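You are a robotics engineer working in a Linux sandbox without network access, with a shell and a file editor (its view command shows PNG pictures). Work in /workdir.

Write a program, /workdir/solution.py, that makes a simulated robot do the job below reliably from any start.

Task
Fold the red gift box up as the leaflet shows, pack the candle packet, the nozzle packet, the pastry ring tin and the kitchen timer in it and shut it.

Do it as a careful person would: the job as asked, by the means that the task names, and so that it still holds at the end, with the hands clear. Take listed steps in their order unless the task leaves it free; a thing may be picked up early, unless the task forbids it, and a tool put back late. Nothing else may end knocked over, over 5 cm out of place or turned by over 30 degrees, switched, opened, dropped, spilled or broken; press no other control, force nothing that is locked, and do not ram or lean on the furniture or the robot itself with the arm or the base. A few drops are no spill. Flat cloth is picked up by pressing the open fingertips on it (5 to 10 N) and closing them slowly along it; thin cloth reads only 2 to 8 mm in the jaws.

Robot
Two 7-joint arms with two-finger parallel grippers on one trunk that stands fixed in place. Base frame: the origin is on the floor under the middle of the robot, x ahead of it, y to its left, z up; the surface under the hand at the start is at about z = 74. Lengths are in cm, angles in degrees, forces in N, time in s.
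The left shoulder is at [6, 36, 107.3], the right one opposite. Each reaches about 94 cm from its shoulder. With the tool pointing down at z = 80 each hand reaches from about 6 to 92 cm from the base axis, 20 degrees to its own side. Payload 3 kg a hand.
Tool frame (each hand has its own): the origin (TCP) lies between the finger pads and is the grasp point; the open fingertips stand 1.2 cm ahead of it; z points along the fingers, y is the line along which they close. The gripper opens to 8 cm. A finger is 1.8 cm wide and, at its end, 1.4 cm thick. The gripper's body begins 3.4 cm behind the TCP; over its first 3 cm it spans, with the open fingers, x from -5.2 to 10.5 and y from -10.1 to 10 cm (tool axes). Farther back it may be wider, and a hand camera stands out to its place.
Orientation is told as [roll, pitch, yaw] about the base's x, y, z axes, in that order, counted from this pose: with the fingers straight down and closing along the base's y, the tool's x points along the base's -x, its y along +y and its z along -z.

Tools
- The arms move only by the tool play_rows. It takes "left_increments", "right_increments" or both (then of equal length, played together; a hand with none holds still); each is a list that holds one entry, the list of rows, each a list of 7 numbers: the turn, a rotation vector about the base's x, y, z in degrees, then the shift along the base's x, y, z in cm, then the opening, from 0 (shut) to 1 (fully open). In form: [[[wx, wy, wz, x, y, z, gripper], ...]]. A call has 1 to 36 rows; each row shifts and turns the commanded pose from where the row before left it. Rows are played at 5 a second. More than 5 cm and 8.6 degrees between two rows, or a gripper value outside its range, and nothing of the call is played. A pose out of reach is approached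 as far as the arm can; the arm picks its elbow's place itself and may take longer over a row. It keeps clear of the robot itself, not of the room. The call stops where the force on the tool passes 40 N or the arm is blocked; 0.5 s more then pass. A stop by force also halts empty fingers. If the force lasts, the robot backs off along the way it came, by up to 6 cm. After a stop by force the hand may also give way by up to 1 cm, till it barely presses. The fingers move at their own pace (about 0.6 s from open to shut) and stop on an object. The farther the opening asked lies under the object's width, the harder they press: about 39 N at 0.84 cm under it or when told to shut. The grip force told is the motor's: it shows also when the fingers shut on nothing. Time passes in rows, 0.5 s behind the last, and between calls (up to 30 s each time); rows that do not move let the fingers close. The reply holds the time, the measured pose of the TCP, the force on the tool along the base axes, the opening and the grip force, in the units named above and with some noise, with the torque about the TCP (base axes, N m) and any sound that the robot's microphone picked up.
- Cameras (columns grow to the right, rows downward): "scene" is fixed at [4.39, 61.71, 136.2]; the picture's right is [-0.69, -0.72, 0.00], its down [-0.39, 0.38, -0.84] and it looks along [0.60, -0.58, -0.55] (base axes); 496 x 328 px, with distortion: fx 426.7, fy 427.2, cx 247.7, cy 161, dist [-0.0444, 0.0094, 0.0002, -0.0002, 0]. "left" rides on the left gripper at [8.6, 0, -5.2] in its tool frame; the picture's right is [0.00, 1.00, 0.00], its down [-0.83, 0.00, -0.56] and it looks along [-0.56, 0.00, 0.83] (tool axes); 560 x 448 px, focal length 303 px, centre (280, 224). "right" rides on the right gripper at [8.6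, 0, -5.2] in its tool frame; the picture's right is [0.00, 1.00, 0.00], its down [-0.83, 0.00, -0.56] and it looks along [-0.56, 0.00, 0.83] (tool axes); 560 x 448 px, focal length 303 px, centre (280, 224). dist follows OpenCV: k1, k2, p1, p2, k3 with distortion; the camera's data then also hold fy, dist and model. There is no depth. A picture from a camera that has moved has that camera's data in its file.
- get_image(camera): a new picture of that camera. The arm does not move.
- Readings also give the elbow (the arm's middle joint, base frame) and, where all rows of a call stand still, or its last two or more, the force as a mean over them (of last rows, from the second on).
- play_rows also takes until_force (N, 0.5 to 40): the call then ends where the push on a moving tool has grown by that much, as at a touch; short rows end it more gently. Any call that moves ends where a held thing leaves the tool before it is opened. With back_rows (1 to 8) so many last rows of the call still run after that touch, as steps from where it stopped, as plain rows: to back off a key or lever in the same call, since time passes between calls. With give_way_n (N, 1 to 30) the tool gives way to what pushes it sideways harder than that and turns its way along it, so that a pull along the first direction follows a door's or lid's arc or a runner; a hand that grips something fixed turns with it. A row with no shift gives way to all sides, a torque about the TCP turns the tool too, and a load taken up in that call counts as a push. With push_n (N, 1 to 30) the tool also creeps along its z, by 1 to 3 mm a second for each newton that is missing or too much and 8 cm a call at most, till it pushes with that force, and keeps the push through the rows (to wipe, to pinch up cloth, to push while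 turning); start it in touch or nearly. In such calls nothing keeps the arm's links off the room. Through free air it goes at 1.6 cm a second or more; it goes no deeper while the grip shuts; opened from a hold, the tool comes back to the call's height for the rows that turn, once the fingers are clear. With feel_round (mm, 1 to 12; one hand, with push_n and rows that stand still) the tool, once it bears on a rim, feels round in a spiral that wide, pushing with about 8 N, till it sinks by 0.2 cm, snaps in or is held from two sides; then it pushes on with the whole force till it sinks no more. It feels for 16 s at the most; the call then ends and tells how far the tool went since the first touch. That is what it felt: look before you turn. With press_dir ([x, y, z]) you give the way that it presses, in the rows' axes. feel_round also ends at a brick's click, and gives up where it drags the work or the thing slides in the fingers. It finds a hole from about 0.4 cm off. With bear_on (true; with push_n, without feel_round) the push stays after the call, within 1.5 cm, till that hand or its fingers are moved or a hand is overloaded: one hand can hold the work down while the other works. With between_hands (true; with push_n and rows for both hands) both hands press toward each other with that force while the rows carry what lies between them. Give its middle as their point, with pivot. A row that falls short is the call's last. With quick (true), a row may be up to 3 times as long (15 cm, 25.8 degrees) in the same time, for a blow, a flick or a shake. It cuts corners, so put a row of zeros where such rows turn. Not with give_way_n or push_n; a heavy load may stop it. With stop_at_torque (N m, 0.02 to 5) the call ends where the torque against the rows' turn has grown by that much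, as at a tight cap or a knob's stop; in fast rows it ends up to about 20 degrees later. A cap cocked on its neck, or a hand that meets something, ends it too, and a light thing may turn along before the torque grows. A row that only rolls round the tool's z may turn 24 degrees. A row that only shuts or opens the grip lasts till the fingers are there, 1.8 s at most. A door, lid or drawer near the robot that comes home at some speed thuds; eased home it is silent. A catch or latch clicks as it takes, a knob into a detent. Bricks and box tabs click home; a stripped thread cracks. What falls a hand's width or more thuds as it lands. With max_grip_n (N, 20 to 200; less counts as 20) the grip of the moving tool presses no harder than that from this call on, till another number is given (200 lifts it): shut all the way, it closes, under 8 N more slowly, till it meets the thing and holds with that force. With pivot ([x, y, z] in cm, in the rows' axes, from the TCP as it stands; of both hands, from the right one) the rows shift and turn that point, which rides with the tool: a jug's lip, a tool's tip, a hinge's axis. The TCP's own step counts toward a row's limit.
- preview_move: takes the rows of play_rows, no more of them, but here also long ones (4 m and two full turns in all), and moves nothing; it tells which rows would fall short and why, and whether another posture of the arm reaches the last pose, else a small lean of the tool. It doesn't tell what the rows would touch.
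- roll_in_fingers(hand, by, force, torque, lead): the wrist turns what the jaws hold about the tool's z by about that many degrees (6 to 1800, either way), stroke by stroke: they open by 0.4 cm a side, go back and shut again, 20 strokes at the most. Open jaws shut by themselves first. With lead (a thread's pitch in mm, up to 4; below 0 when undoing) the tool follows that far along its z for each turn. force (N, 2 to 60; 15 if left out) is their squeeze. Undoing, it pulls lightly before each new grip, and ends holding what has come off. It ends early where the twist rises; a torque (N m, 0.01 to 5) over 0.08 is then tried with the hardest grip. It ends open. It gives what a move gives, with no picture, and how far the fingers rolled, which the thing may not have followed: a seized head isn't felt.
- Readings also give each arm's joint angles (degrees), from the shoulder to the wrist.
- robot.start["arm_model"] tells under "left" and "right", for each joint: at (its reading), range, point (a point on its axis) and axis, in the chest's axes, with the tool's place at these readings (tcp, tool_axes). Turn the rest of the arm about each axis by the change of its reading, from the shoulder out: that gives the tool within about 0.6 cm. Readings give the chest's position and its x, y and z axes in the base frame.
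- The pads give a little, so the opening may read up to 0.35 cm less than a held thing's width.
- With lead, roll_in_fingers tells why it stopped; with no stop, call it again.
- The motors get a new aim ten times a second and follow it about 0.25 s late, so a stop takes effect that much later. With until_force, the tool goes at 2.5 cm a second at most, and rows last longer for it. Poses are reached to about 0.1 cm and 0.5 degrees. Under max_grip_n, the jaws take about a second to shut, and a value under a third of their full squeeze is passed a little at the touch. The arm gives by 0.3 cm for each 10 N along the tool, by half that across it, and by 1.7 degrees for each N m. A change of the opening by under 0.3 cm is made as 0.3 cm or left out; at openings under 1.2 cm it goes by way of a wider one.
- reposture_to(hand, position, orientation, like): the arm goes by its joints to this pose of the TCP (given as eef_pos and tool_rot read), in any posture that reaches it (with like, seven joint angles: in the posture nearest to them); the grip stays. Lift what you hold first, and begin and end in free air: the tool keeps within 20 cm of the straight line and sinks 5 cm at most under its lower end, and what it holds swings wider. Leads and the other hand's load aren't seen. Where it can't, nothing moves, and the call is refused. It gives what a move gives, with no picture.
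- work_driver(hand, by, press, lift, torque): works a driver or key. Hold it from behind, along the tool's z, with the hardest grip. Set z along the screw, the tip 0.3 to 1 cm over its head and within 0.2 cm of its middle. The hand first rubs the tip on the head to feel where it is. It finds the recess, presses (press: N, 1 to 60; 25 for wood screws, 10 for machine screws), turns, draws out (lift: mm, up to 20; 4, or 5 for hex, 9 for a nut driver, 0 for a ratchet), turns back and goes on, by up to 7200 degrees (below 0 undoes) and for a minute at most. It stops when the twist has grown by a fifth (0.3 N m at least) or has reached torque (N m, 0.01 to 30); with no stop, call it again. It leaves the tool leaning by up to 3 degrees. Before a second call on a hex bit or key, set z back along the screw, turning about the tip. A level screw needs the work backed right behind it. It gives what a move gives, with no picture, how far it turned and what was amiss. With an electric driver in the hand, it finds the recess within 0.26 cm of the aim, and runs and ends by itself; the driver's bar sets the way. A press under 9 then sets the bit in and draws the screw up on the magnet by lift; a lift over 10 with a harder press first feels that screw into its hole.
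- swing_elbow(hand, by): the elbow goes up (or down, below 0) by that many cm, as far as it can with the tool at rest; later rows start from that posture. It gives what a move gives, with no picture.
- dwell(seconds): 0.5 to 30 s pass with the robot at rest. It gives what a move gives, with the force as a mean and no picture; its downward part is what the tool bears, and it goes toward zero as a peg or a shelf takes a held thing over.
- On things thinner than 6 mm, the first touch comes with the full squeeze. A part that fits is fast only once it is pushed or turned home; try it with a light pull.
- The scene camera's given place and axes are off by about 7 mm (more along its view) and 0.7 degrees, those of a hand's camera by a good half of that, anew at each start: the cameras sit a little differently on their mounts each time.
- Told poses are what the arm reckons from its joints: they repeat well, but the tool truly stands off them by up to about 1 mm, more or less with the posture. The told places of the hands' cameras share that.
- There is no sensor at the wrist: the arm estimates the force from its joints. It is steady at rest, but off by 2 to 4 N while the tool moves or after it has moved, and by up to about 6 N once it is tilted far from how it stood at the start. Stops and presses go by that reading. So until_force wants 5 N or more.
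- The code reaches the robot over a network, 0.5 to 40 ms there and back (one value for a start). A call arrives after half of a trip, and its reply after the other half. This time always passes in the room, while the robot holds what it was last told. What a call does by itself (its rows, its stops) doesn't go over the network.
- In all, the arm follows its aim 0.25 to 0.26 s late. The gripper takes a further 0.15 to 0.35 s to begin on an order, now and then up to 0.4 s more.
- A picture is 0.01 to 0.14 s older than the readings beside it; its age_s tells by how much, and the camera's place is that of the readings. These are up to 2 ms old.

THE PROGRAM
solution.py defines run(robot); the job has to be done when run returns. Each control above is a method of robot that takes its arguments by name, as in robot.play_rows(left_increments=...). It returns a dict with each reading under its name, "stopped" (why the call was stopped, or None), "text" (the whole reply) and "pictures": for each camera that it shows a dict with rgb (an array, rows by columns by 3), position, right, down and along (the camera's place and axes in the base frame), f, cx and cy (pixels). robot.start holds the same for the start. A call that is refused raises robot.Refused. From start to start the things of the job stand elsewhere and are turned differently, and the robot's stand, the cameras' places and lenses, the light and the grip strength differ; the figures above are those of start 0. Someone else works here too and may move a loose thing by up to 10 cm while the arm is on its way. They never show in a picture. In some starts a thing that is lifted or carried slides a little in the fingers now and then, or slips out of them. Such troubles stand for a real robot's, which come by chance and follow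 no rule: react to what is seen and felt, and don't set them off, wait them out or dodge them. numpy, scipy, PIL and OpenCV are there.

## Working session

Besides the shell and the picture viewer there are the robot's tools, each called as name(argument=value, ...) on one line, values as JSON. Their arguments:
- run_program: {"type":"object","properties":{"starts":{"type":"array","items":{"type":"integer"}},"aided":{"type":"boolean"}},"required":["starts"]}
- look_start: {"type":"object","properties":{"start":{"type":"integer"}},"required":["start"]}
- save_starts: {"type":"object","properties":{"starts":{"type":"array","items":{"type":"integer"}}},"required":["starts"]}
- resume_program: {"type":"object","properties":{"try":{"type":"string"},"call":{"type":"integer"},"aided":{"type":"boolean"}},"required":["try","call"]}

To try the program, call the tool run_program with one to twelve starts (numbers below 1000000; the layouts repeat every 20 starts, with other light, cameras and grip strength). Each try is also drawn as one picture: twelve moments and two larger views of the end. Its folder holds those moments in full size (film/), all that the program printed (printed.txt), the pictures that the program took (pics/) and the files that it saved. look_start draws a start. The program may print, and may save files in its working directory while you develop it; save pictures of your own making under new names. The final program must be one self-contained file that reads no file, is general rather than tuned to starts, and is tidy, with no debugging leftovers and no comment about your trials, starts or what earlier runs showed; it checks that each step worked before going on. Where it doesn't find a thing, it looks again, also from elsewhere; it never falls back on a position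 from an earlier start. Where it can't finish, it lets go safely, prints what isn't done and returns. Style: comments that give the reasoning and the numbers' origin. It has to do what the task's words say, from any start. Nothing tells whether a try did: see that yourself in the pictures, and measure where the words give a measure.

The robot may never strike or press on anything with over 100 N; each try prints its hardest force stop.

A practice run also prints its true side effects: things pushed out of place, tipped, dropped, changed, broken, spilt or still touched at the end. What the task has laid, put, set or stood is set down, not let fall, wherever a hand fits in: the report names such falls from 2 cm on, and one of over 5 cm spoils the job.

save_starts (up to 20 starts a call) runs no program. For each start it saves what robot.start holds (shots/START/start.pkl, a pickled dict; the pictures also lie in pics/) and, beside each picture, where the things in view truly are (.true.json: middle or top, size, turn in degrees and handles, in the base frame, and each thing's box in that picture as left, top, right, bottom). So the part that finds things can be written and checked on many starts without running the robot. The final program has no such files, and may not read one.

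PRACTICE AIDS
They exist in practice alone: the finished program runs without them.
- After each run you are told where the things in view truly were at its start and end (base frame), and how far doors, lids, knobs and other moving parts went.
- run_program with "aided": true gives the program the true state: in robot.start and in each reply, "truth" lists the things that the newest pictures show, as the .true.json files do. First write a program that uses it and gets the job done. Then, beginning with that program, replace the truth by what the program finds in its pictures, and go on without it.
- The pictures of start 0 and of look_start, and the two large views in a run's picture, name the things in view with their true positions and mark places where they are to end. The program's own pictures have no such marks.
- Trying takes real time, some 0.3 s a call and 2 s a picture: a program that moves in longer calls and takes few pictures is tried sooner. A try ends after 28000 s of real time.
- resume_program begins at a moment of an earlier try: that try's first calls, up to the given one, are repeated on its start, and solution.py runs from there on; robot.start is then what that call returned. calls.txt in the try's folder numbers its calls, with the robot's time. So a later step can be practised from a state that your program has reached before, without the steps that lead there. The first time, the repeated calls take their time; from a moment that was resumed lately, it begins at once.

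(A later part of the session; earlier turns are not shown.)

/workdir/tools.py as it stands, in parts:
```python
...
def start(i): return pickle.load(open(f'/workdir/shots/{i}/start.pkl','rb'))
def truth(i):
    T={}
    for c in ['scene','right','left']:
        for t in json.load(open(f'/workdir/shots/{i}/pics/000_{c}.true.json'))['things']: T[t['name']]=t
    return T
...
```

View /workdir/v/a.png

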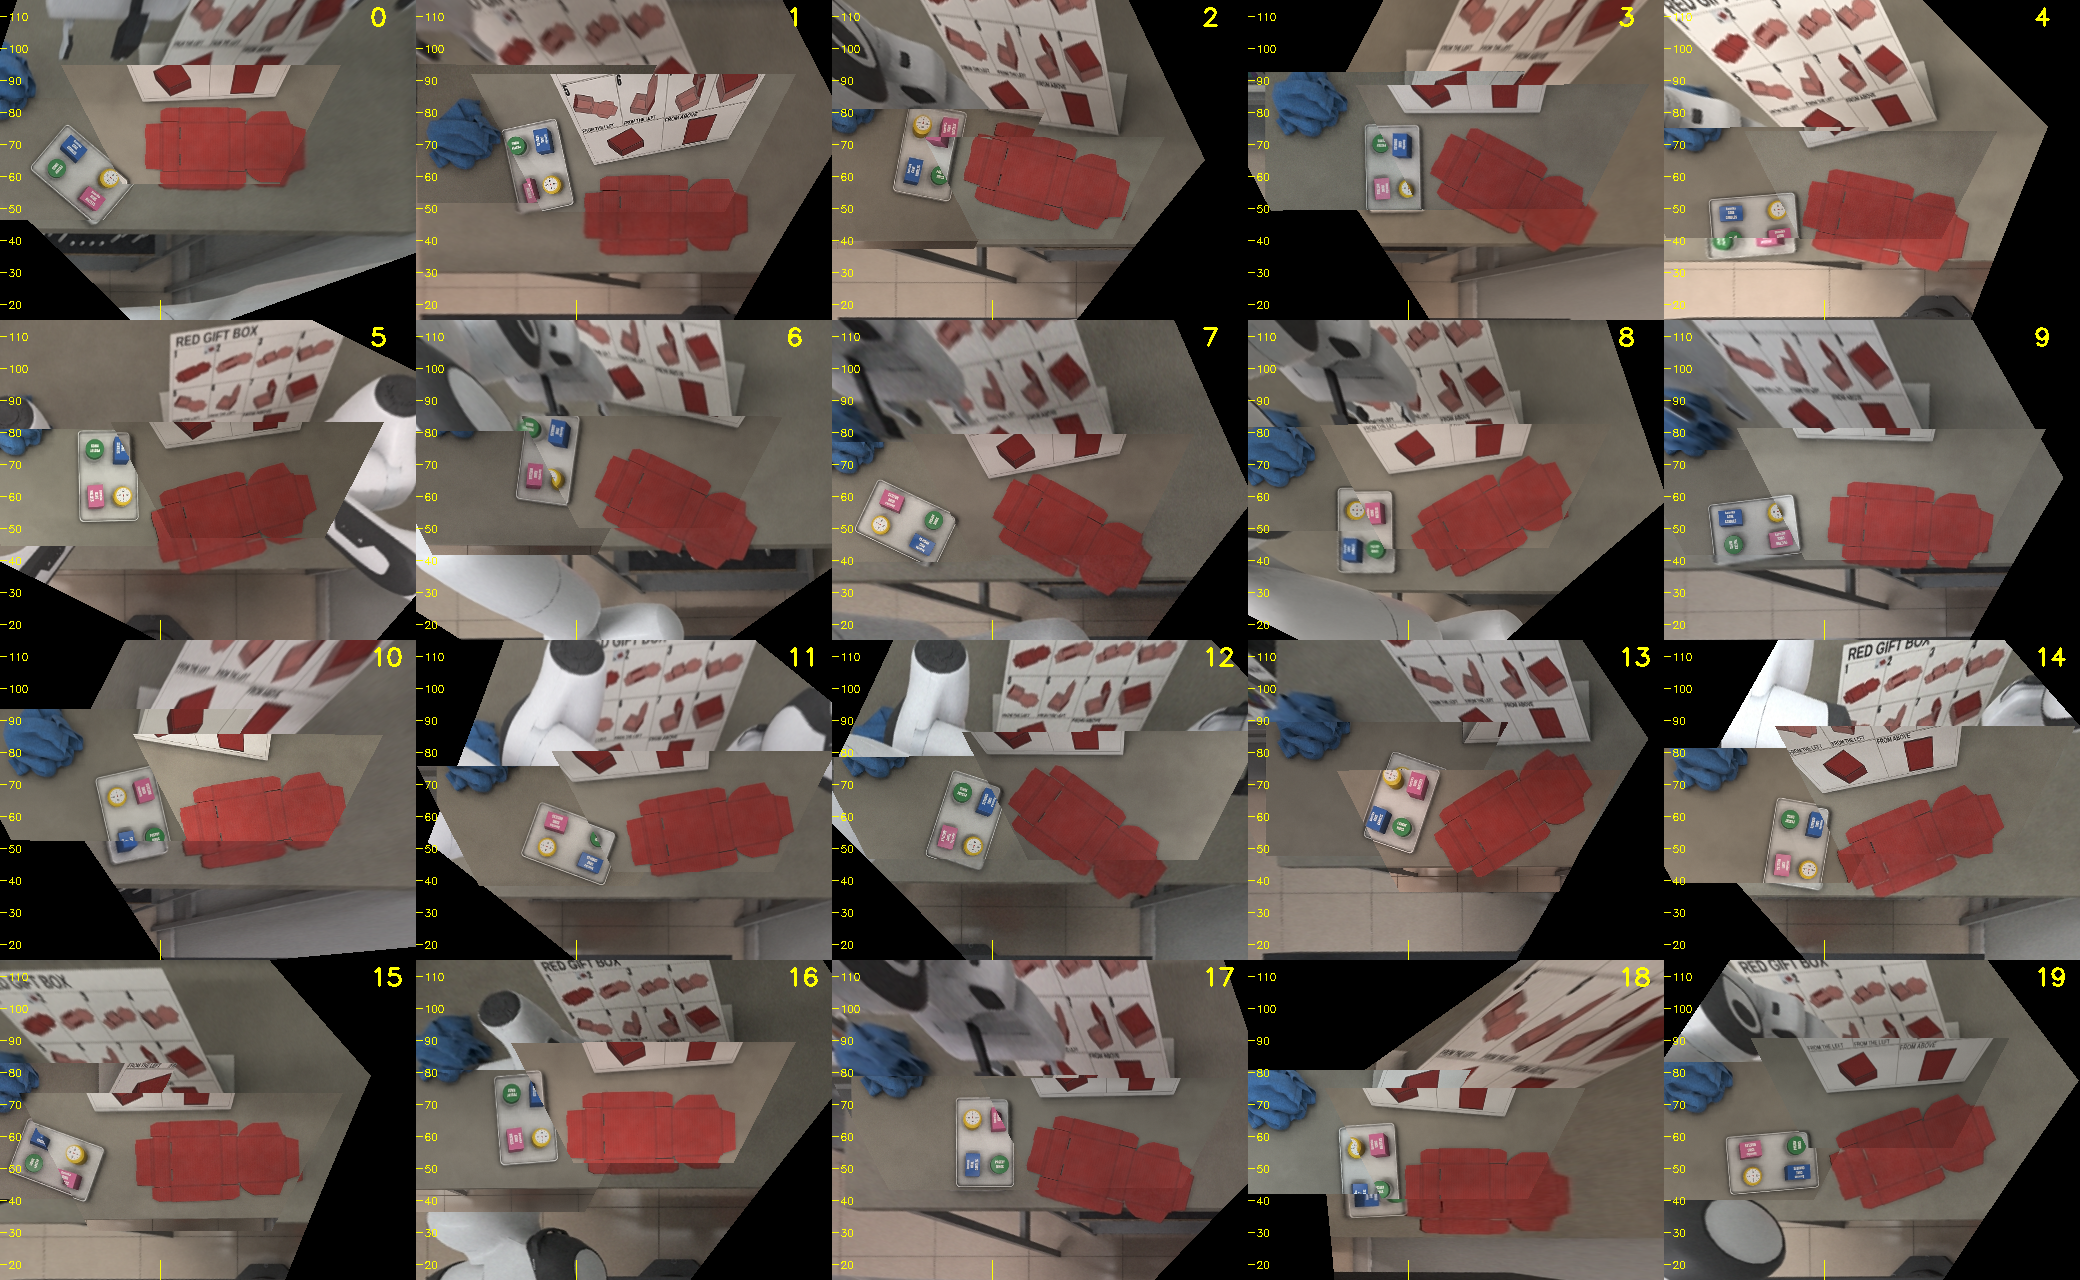

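```bash
cd /workdir && ls && cat ex/lib.py && cat ex/e6.py && cat tools.py && cat mont.py
```

```text
ex
mont.py
pics
runs
shots
solution.py
start0
tools.py
v
import time
import numpy as np, cv2
from scipy.spatial.transform import Rotation as Rot, Slerp
R0=np.diag([-1.,1,-1])
def rx(a): return Rot.from_euler('x',a,degrees=True).as_matrix()
def ry(a): return Rot.from_euler('y',a,degrees=True).as_matrix()
def rz(a): return Rot.from_euler('z',a,degrees=True).as_matrix()
def A(*a): return np.array(a,float)
class Bot:
    def __init__(s,robot):
        s.r=robot; s.last=robot.start; s.cmd={}; s.T={}; s.n=0
        for h in ('left','right'):
            p,R=s.meas(h); s.cmd[h]=(p,R,min(1,s.last[h+'_grip_width']/8))
        s.note(robot.start)
    def note(s,o):
        t=o.get('truth')
        if t:
            if isinstance(t,dict): t=t.get('things',t)
            for x in t: s.T[x['name'].replace('red gift box ','')]=dict(x,n=s.n)
    def meas(s,h):
        o=s.last
        return np.array(o[h+'_eef_pos'],float), Rot.from_euler('xyz',o[h+'_tool_rot'],degrees=True).as_matrix()@R0
    def F(s,h): return np.array(s.last[h+'_ft_force'])
    def frame(s):
        b=s.T['red gift box']; s.c=A(b['centre'][0],b['centre'][1],74.0); s.B=rz(b['yaw']-180)
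    def W(s,p): return s.c+s.B@np.array(p,float)
    def L(s,p): return s.B.T@(np.array(p,float)-s.c)
    def rows(s,h,poses):
        p,R,g=s.cmd[h]; out=[]
        for q,Q,g in poses:
            out.append([*Rot.from_matrix(Q@R.T).as_rotvec(degrees=True),*(q-p),float(g)]); p,R=q,Q
        return [[float(x) for x in r] for r in out]
    def play(s,poses,**kw):
        n=max(len(v) for v in poses.values())
        poses={h:list(v)+[v[-1]]*(n-len(v)) for h,v in poses.items()}
        for i in range(0,n,36):
            a={h+'_increments':[s.rows(h,v[i:i+36])] for h,v in poses.items()}
            o=s.r.play_rows(**a,**kw); s.n+=1; s.last=o; s.note(o)
            for h,v in poses.items():
                s.cmd[h]=v[i:i+36][-1]
                err=np.linalg.norm(s.meas(h)[0]-s.cmd[h][0])
                extra=[l for l in o['text'].split('\n') if not l.startswith(('left_','right_','clock','chest','left joints','right joints','stops so far')) and 'as much as' not in l]
                if extra: print('  NOTE',h,round(err,2),' | '.join(extra)[:260])
                if o['stopped'] or 'push_n' in kw or err>1: s.cmd[h]=(*s.meas(h),s.cmd[h][2])
            if o['stopped']:
                break
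        return o
    def line(s,a,b,step=4.,turn=8.):
        ang=np.degrees(Rot.from_matrix(b[1]@a[1].T).magnitude())
        n=int(max(1,np.ceil(np.linalg.norm(b[0]-a[0])/step),np.ceil(ang/turn)))
        sl=Slerp([0,1],Rot.from_matrix([a[1],b[1]]))
        return [(a[0]+(b[0]-a[0])*k/n,sl(k/n).as_matrix(),a[2]+(b[2]-a[2])*k/n) for k in range(1,n+1)]
    def via(s,h,pts,step=4.,turn=8.):
        out=[]; a=s.cmd[h]
        for b in pts: out+=s.line(a,b,step,turn); a=b
        return out
    def go(s,left=None,right=None,step=4.,turn=8.,**kw):
        P={h:s.via(h,v if isinstance(v,list) else [v],step,turn) for h,v in (('left',left),('right',right)) if v is not None}
        return s.play(P,**kw)
    def pose(s,p,R,g,off=(0,0,1.2)):
        """box-frame point p is met by tool-frame point off; R is the tool's turn from straight down, box frame"""
        Q=s.B@R@R0
        return (s.W(p)-Q@np.array(off,float),Q,g)
    def tip(s,h,off=(0,0,1.2)):
        p,R=s.meas(h); return s.L(p+R@np.array(off,float))
    def look(s,c):
        o=s.r.get_image(camera=c); s.n+=1; s.note(o); return o['pictures'][c]
    def angles(s,tag=''):
        b=s.T['red gift box']
        print(tag,'| box',np.round(s.L(b['centre']),1),b['yaw'],b['tilt'],{k:v['now'] for k,v in s.T.items() if 'now' in v and v['n']==s.n and abs(v['now'])>0.4})
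    def st(s,tag=''):
        print(tag,'t',s.last['clock'],*[f"{h[0]} {np.round(s.tip(h),2)} F {np.round(s.B.T@s.F(h),1)} w {s.last[h+'_grip_width']}" for h in ('left','right')])
RESYNC=False
np.set_printoptions(precision=2,suppress=True,linewidth=200)
def survey(b):
    b.go(left=b.pose((-6,14,28),rz(0),1),right=b.pose((-6,-16,28),rz(0),1))
    b.look('left'); b.look('right'); print(len([k for k,v in b.T.items() if v['n']==b.n and 'now' in v]),'hinges')
def hold(b,h,p,R,g,N=20):
    b.go(**{h:b.pose((p[0],p[1],1.2),R,g)})
    b.go(**{h:b.pose((p[0],p[1],-.5),R,g)},step=.3,until_force=6)
    b.play({h:[b.cmd[h]]*5},push_n=N,bear_on=True)
def trial(b,name,RR,g,off,dl,v=-6,lift=0.0):
    u0=b.L(b.T['right side']['pivot'])[0]
    b.go(right=[b.pose((u0-5.9,v,3),RR,g,off),b.pose((u0-5.6,v,.8),RR,g,off)],step=2)
    b.go(right=b.pose((u0-5.6,v,-.5),RR,g,off),step=.2,until_force=5)
    z=b.tip('right',off)[2]+lift
    P=b.via('right',[b.pose((u0-5.6,v,z),RR,g,off),b.pose((u0-4.9+dl,v,z),RR,g,off)],step=.2)
    b.play({'right':P}); print(name,'z',round(z,2))
    def rep(a):
        t=b.tip('right',off); th=b.T['right side']['now']
        print('  ',a,'tip',np.round([t[0]-u0,t[2]],2),'F',np.round((b.B.T@b.F('right'))[[0,2]],1),'th',th,'band',round(.3+4.9*np.sin(np.radians(th))-t[2],2))
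    rep(0)
    for a in (3,6,9,13,17,21):
        b.play({'right':[b.pose((u0-(4.9-dl)*np.cos(np.radians(x)),v,z+(4.9-dl)*np.sin(np.radians(x))),RR,g,off) for x in (a-1.5,a)]}); rep(a)
        if a>5 and b.T['right side']['now']<2.5: break
    b.go(right=b.pose((u0-6.5,v,z+1.5),RR,g,off),step=1)
def run(robot):
    b=Bot(robot); b.frame(); survey(b)
    RL=rz(-90)
    b.go(left=b.pose((0,5.5,10),RL,1),right=b.pose((-14,-7,10),rz(90),0))
    hold(b,'left',(0,5.5),RL,1,28); b.st('held'); b.angles()
    trial(b,'back',rz(90),0,(0,-1.4,1.2),.6)
    trial(b,'pad 2.3',ry(-2.3)@rz(90),1,(0,4,1.2),.6)
    trial(b,'corner 70',rz(70),0,(-.9,-1.4,1.2),.6)
    trial(b,'corner 45',rz(45),0,(-.9,-1.4,1.2),.6)
    trial(b,'corner 20',rz(20),0,(-.9,-1.4,1.2),.6)
    trial(b,'xside 0',rz(0),0,(-.9,0,1.2),.6)
    b.angles()
import json,pickle,numpy as np,cv2
def start(i): return pickle.load(open(f'/workdir/shots/{i}/start.pkl','rb'))
def truth(i):
    T={}
    for c in ['scene','right','left']:
        for t in json.load(open(f'/workdir/shots/{i}/pics/000_{c}.true.json'))['things']: T[t['name']]=t
    return T
def proj(p,P):
    d=np.asarray(P,float)-p['position']
    z=d@np.asarray(p['along']); x=d@np.asarray(p['right'])/z; y=d@np.asarray(p['down'])/z
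    if 'dist' in p and p['dist'] is not None:
        k1,k2,p1,p2,k3=p['dist']; r=x*x+y*y; g=1+k1*r+k2*r*r+k3*r**3
        x,y=x*g+2*p1*x*y+p2*(r+2*x*x),y*g+p1*(r+2*y*y)+2*p2*x*y
    return np.stack([p['cx']+p['f']*x,p['cy']+p.get('fy',p['f'])*y],-1)
def loadpic(path):
    p=json.load(open(path.replace('.png','.json')))
    p={k:(np.array(v) if isinstance(v,list) else v) for k,v in p.items()}
    p['rgb']=cv2.imread(path)[:,:,::-1].copy(); return p
import sys,cv2,numpy as np,glob,os
# usage: mont.py out cols scale files...
out,cols,sc=sys.argv[1],int(sys.argv[2]),float(sys.argv[3]); fs=sys.argv[4:]
ims=[]
for f in fs:
    im=cv2.imread(f); 
    if im.shape[:2]!=(448,560):
        k=min(448/im.shape[0],560/im.shape[1]); im=cv2.resize(im,None,fx=k,fy=k); c=np.zeros((448,560,3),np.uint8); c[:im.shape[0],:im.shape[1]]=im[:448,:560]; im=c
    im=cv2.resize(im,None,fx=sc,fy=sc,interpolation=cv2.INTER_AREA if sc<1 else cv2.INTER_CUBIC)
    cv2.putText(im,os.path.basename(f)[:-4],(4,16),0,.55,(0,255,255),2); ims.append(im)
while len(ims)%cols: ims.append(np.zeros_like(ims[0]))
cv2.imwrite(out,np.vstack([np.hstack(ims[i:i+cols]) for i in range(0,len(ims),cols)]))
```

View /workdir/start0/pics/000_scene.png

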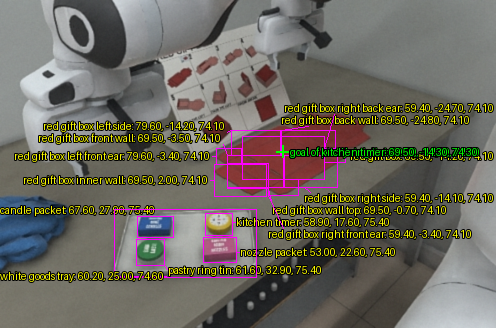

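```bash
cd /workdir && ls v runs runs/* | head -120; cat shots/0/pics/000_right.true.json | head -c 3500
```

```text
runs:
002_start9
003_start1
004_start1
005_start1
006_start9
007_start9
008_start16
009_start16

runs/002_start9:
calls.txt
film
film.png
pics
printed.txt
solution.py

runs/003_start1:
calls.txt
film
film.png
pics
printed.txt
solution.py

runs/004_start1:
calls.txt
film
film.png
pics
printed.txt
solution.py

runs/005_start1:
calls.txt
film
film.png
pics
printed.txt
solution.py

runs/006_start9:
calls.txt
film
film.png
pics
printed.txt
solution.py

runs/007_start9:
calls.txt
film
film.png
pics
printed.txt
solution.py

runs/008_start16:
calls.txt
film
film.png
pics
printed.txt
solution.py

runs/009_start16:
calls.txt
film
film.png
pics
printed.txt
solution.py

v:
a.png
all_left0.png
all_left1.png
all_right0.png
all_right1.png
all_scene0.png
all_scene1.png
b.png
{"time_s": 0.0, "things": [{"name": "red gift box", "centre": [69.5, -14.2, 74.1], "size": [15.3, 16.3, 0.3], "yaw": 180.0, "tilt": 0, "foot_top_z": [74.0, 74.3], "box": [187, 53, 354, 194]}, {"name": "candle packet", "centre": [67.6, 27.9, 75.4], "size": [6.6, 4.2, 2.0], "yaw": -132.0, "tilt": 0, "foot_top_z": [74.4, 76.4]}, {"name": "red gift box inside", "top": [69.5, -14.3, 74.3], "size": [12.6, 12.6], "yaw": 180.0}, {"name": "nozzle packet", "centre": [53.0, 22.6, 75.4], "size": [6.2, 4.4, 2.1], "yaw": -127.0, "tilt": 0, "foot_top_z": [74.4, 76.5]}, {"name": "pastry ring tin", "centre": [61.6, 32.9, 75.4], "size": [5.3, 5.3, 2.1], "yaw": 140.0, "tilt": 0, "foot_top_z": [74.4, 76.5]}, {"name": "kitchen timer", "centre": [58.9, 17.6, 75.4], "size": [5.5, 5.5, 2.1], "yaw": 140.0, "tilt": 0, "foot_top_z": [74.4, 76.5]}, {"name": "red gift box right side", "centre": [59.4, -14.1, 74.1], "moves": "turns",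 "axis": [0.0, 1.0, 0.0], "pivot": [61.8, -14.1, 74.1], "now": -0.0, "shut_open": [90.0, 0.0], "box": [183, 0, 358, 55]}, {"name": "red gift box front wall", "centre": [69.5, -3.5, 74.1], "moves": "turns", "axis": [1.0, 0.0, 0.0], "pivot": [69.5, -6.0, 74.1], "now": -0.0, "shut_open": [90.0, 0.0], "box": [337, 53, 406, 194]}, {"name": "red gift box left side", "centre": [79.6, -14.2, 74.1], "moves": "turns", "axis": [0.0, -1.0, 0.0], "pivot": [77.1, -14.2, 74.1], "now": -0.0, "shut_open": [90.0, 0.0], "box": [210, 193, 335, 225]}, {"name": "red gift box wall top", "centre": [69.5, -0.7, 74.1], "moves": "turns", "axis": [1.0, 0.0, 0.0], "pivot": [69.5, -1.1, 74.1], "now": -0.0, "shut_open": [90.0, 0.0], "box": [377, 58, 411, 191]}, {"name": "red gift box back wall", "centre": [69.5, -24.8, 74.1], "moves": "turns", "axis": [-1.0, 0.0, 0.0], "pivot": [69.5, -22.3, 74.1], "now": -0.0, "shut_open": [90.0, 0.0], "box": [136, 54, 208, 193]}, {"name": "red gift box right front ear", "centre": [59.4, -3.4, 74.1], "handles": [[59.8, -1.1, 74.1]], "moves": "turns", "axis": [1.0, 0.0, 0.0], "pivot": [59.3, -6.3, 74.1], "now": -0.0, "shut_open": [90.0, 0.0], "box": [351, 0, 423, 51]}, {"name": "red gift box right back ear", "centre": [59.4, -24.7, 74.1], "handles": [[59.8, -26.8, 74.1]], "moves": "turns", "axis": [-1.0, 0.0, 0.0], "pivot": [59.3, -22.0, 74.1], "now": 0.0, "shut_open": [90.0, 0.0], "box": [121, 0, 190, 50]}, {"name": "red gift box inner wall", "centre": [69.5, 2.0, 74.1], "handles": [[69.5, 3.6, 74.1]], "moves": "turns", "axis": [1.0, 0.0, 0.0], "pivot": [69.5, -0.4, 74.1], "now": 0.0, "shut_open": [90.0, 0.0], "box": [382, 58, 458, 191]}, {"name": "red gift box left front ear", "centre": [79.6, -3.4, 74.1], "handles": [[78.6, -1.1, 74.1]], "moves": "turns", "axis": [1.0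, 0.0, 0.0], "pivot": [79.7, -6.3, 74.1], "now": -0.0, "shut_open": [90.0, 0.0], "box": [331, 195, 382, 224]}, {"name": "white goods tray", "centre": [60.2, 25.0, 74.6], "size": [17.5, 27.0, 1.2], "yaw": 140.0, "tilt": 0, "foot_top_z": [74.0, 75.2], "box": [531, 0, 560, 64]}]}
```

```bash
cd /workdir && ls runs/002_start9/pics | head -30; ls runs/009_start16/pics runs/009_start16/film; cat runs/009_start16/printed.txt | cut -c1-200 | head -80
```

```text
000_left.json
000_left.png
000_right.json
000_right.png
000_scene.json
000_scene.png
015_right.json
015_right.png
016_left.json
016_left.png
020_right.json
020_right.png
022_right.json
022_right.png
025_right.json
025_right.png
027_right.json
027_right.png
029_right.json
029_right.png
031_right.json
031_right.png
034_right.json
034_right.png
036_right.json
036_right.png
038_right.json
038_right.png
041_right.json
041_right.png
runs/009_start16/film:
00_0s.png
01_5s.png
02_11s.png
03_17s.png
04_24s.png
05_29s.png
06_41s.png
07_48s.png
08_55s.png
09_60s.png
10_65s.png
11_68s.png

runs/009_start16/pics:
000_left.json
000_left.png
000_right.json
000_right.png
000_scene.json
000_scene.png
002_left.json
002_left.png
003_right.json
003_right.png
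10 hinges
held t 9.4 l [0.12 5.34 0.34] F [-7.2  8.4 28.8] w 8.0 r [-14.04  -6.96  10.03] F [ 0.7  0.4 -1.1] w 0.0
 | box [ 0.1 -0.1  0.1] -179.0 0 {}
back z 0.05
   0 tip [-4.51  0.05] F [-7.8  1.7] th 0.0 band 0.25
   3 tip [-4.51  0.13] F [-6.3 -2.4] th 1.0 band 0.26
   6 tip [-4.48  0.34] F [-5.9 -3.8] th 3.7 band 0.28
   9 tip [-4.48  0.49] F [-5.7 -3.6] th 5.2 band 0.25
   13 tip [-4.42  0.72] F [-4.8 -4.5] th 8.1 band 0.27
   17 tip [-4.39  1.02] F [-4.5 -4.4] th 11.3 band 0.24
   21 tip [-4.27  1.31] F [-5.3 -5.2] th 14.6 band 0.23
pad 2.3 z 0.11
   0 tip [-4.62  0.08] F [-10.8   4.1] th -0.0 band 0.22
   3 tip [-4.61  0.14] F [-8.7  0.1] th 0.6 band 0.21
   6 tip [-4.59  0.39] F [-8.1 -1.3] th 3.5 band 0.21
   9 tip [-4.6   0.61] F [-8.5 -0.9] th 6.1 band 0.21
   13 tip [-4.54  0.86] F [-7.4 -1.8] th 9.2 band 0.22
   17 tip [-4.49  1.12] F [-8.5 -1.7] th 12.3 band 0.22
  NOTE right 0.58 stops so far: 1, the hardest at 40 N | stopped in row 2 (left hand): the force on the tool passed its limit at 40 N (the readings are from after the stop); the commanded pose is now 
   21 tip [-4.35  1.22] F [ 0.5 -0.2] th 0.0 band -0.92
  NOTE right 0.04 stops so far: 1, the hardest at 40 N
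  NOTE right 0.04 stops so far: 1, the hardest at 40 N
  NOTE right 0.57 stops so far: 1, the hardest at 40 N
  NOTE right 0.02 stops so far: 1, the hardest at 40 N
corner 70 z 0.07
   0 tip [-4.28  0.08] F [-1.3 -1. ] th -0.0 band 0.22
  NOTE right 0.1 stops so far: 1, the hardest at 40 N
   3 tip [-4.29  0.2 ] F [-0.3 -0.9] th 0.0 band 0.1
  NOTE right 0.09 stops so far: 1, the hardest at 40 N
   6 tip [-4.24  0.44] F [-0.1 -0.8] th 0.0 band -0.14
  NOTE right 0.12 stops so far: 1, the hardest at 40 N
  NOTE right 0.07 stops so far: 1, the hardest at 40 N
  NOTE right 0.55 stops so far: 1, the hardest at 40 N
  NOTE right 0.1 stops so far: 1, the hardest at 40 N
corner 45 z 0.04
   0 tip [-4.28  0.05] F [-0.2 -2.7] th -0.0 band 0.25
  NOTE right 0.07 stops so far: 1, the hardest at 40 N
   3 tip [-4.3   0.27] F [ 0.6 -2. ] th -0.0 band 0.03
  NOTE right 0.07 stops so far: 1, the hardest at 40 N
   6 tip [-4.29  0.48] F [ 0.3 -1.9] th -0.0 band -0.18
  NOTE right 0.03 stops so far: 1, the hardest at 40 N
  NOTE right 0.04 stops so far: 1, the hardest at 40 N
  NOTE right 0.54 stops so far: 1, the hardest at 40 N
  NOTE right 0.04 stops so far: 1, the hardest at 40 N
corner 20 z 0.04
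   0 tip [-4.32  0.05] F [-0.5 -0.6] th -0.0 band 0.25
  NOTE right 0.09 stops so far: 1, the hardest at 40 N
   3 tip [-4.22  0.3 ] F [-0.3 -0.5] th 0.0 band -0.0
  NOTE right 0.08 stops so far: 1, the hardest at 40 N
   6 tip [-4.24  0.45] F [-0.4 -1.4] th 0.0 band -0.15
  NOTE right 0.06 stops so far: 1, the hardest at 40 N
  NOTE right 0.04 stops so far: 1, the hardest at 40 N
  NOTE right 0.53 stops so far: 1, the hardest at 40 N
  NOTE right 0.08 stops so far: 1, the hardest at 40 N
xside 0 z 0.03
   0 tip [-4.35  0.05] F [-2.7 -0.5] th -0.0 band 0.25
  NOTE right 0.12 stops so far: 1, the hardest at 40 N
   3 tip [-4.28  0.18] F [-3.3 -2.5] th -0.0 band 0.12
  NOTE right 0.15 stops so far: 1, the hardest at 40 N
   6 tip [-4.29  0.39] F [-1.8 -3.9] th -0.0 band -0.09
  NOTE right 0.09 stops so far: 1, the hardest at 40 N
 | box [ 2.2 -0.1  0.2] -177.0 0 {}
```

View /workdir/runs/009_start16/film.png

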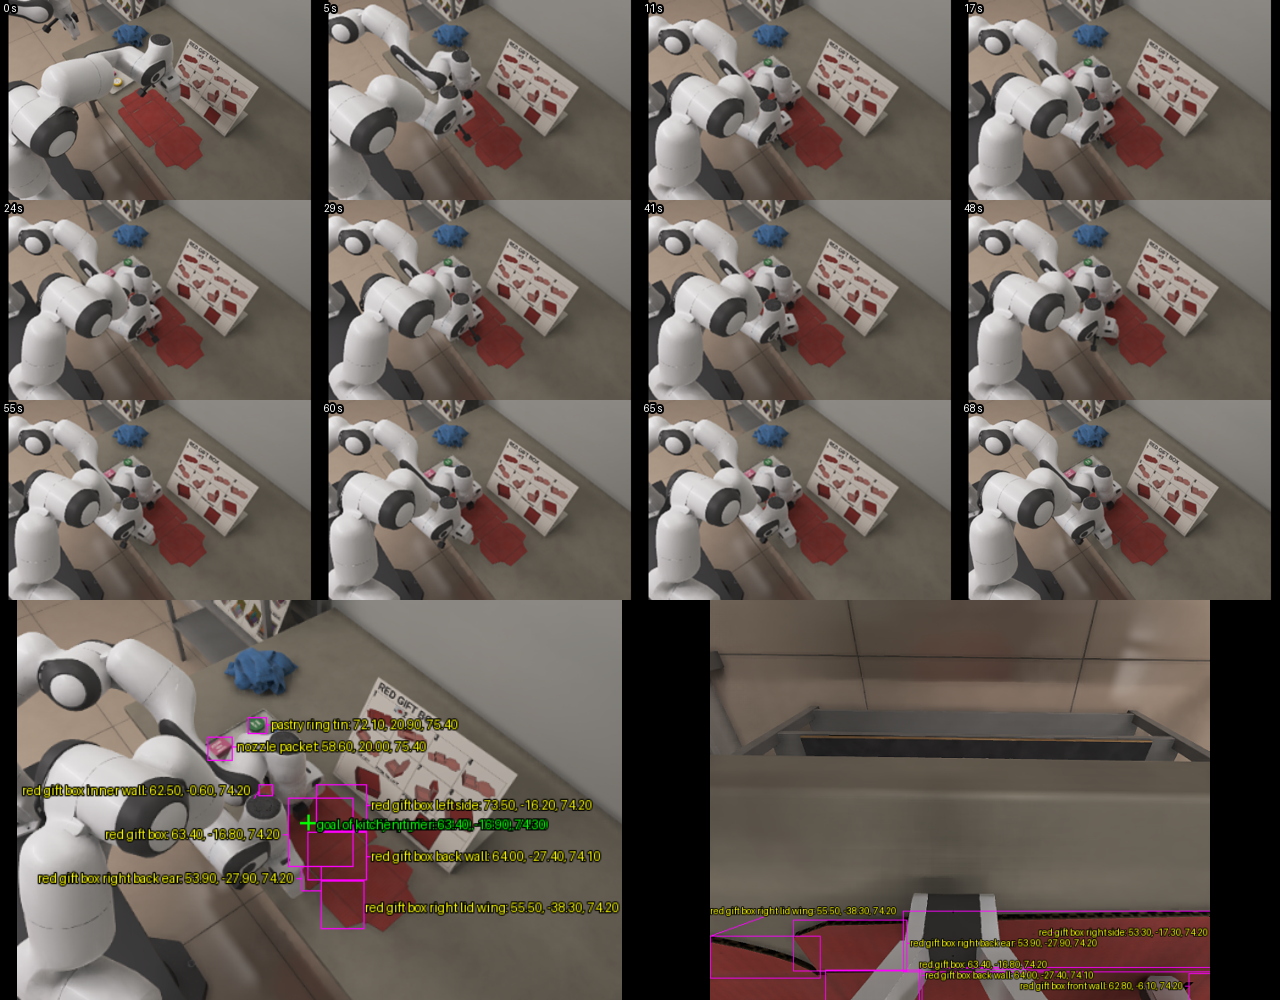

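```bash
cd /workdir && cat > lay.py <<'E'
from tools import *
for i in range(20):
    T=truth(i); s=start(i)
    b=T.get('red gift box'); t=T.get('white goods tray')
    oth=[k for k in T if not k.startswith('red gift') and k not in('white goods tray','candle packet','nozzle packet','pastry ring tin','kitchen timer')]
    print(i,b and (b['centre'][:2],round((b['yaw'])%360-180)),t and (t['centre'][:2],t['yaw']),[(k,T[k].get('centre'),T[k].get('yaw')) for k in oth],np.round(s['left_eef_pos']),np.round(s['right_eef_pos']))
s=start(0); print(s['arm_model']['left'])
E
python3 lay.py
```

```text
0 ([69.5, -14.2], 0) ([60.2, 25.0], 140.0) [] [ 56.  39. 103.] [ 68. -13. 102.]
1 ([47.3, -21.1], 1) ([62.1, 11.8], 102.0) [('blue t-shirt', [71.5, 34.9, 76.8], None)] [ 62.  25. 107.] [ 59. -18. 107.]
2 ([60.6, -11.2], -15) None [] [ 47.  35. 108.] [ 50. -16.  97.]
3 ([58.9, -26.4], -28) None [] [ 60.  14. 107.] [ 60. -29. 103.]
4 ([47.5, -12.7], -12) ([44.6, 21.4], -176.0) [] [51. 27. 99.] [ 50. -14.  99.]
5 ([53.0, -16.0], 15) ([65.6, 17.0], 91.0) [] [ 54.  25. 101.] [ 57. -27. 101.]
6 ([57.9, -25.4], -24) None [] [ 52.  19. 103.] [ 60. -23. 100.]
7 ([51.3, -19.2], -29) ([51.5, 27.0], -26.0) [] [ 50.  26. 102.] [ 52. -18. 103.]
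8 ([50.4, -20.4], 28) ([47.9, 13.2], -90.0) [('blue t-shirt', [71.5, 39.9, 76.8], None)] [59. 32. 98.] [ 54. -18. 103.]
9 ([51.3, -20.3], -5) ([50.0, 21.2], -173.0) [] [51. 22. 98.] [ 50. -21. 105.]
10 ([58.5, -26.3], 10) None [] [ 62.  20. 105.] [ 62. -30.  98.]
11 ([55.1, -35.5], 11) ([50.9, 2.2], -20.0) [] [ 48.   6. 102.] [ 53. -37. 102.]
12 ([58.6, -24.3], -36) ([58.2, 8.6], 71.0) [] [56. 18. 97.] [ 56. -38. 105.]
13 ([57.9, -27.3], 31) ([63.6, 2.2], -109.0) [] [ 58.  18. 106.] [ 46. -22. 102.]
14 ([49.8, -23.8], 22) ([50.5, 8.3], 81.0) [] [ 49.  19. 106.] [ 58. -32. 104.]
15 ([52.4, -11.1], 1) ([52.5, 32.4], 159.0) [] [ 50.  45. 107.] [ 41.  -6. 107.]
16 ([61.2, -16.7], 1) None [] [ 47.  27. 108.] [ 62. -24. 102.]
17 ([52.0, -30.2], -14) ([57.9, 3.1], -90.0) [] [ 53.   9. 100.] [ 53. -37.  99.]
18 ([43.2, -17.0], 0) None [] [ 52.  26. 103.] [ 50. -14.  99.]
19 ([53.6, -20.8], 20) None [] [ 50.  32. 107.] [ 66. -17.  99.]
{'at': [-3.01, -4.65, -0.62, 130.64, -0.06, 53.98, -3.61], 'range': [[-164.0, 164.0], [-99.0, 99.0], [-164.0, 164.0], [6.0, 174.0], [-164.0, 164.0], [-33.0, 179.0], [-209.0, 119.0]], 'point': [[6.0, 36.0, 0.0], [6.0, 36.0, 0.0], [3.44, 35.87, 31.5], [11.65, 36.39, 32.16], [47.5, 38.65, 16.27], [47.5, 38.65, 16.27], [56.28, 39.2, 5.58]], 'axis': [[0.0, 0.0, -1.0], [-0.0525, 0.9986, 0.0], [0.0809, 0.0043, -0.9967], [-0.0633, 0.998, -0.0009], [-0.8075, -0.0507, 0.5877], [-0.0627, 0.998, 0.0], [-0.0004, 0.0, 1.0]], 'slides': [False, False, False, False, False, False, False], 'tcp': [56.29, 39.2, -4.42], 'tool_axes': [[-1.0, 0.0002, -0.0004], [0.0002, 1.0, 0.0], [0.0004, 0.0, -1.0]]}
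```

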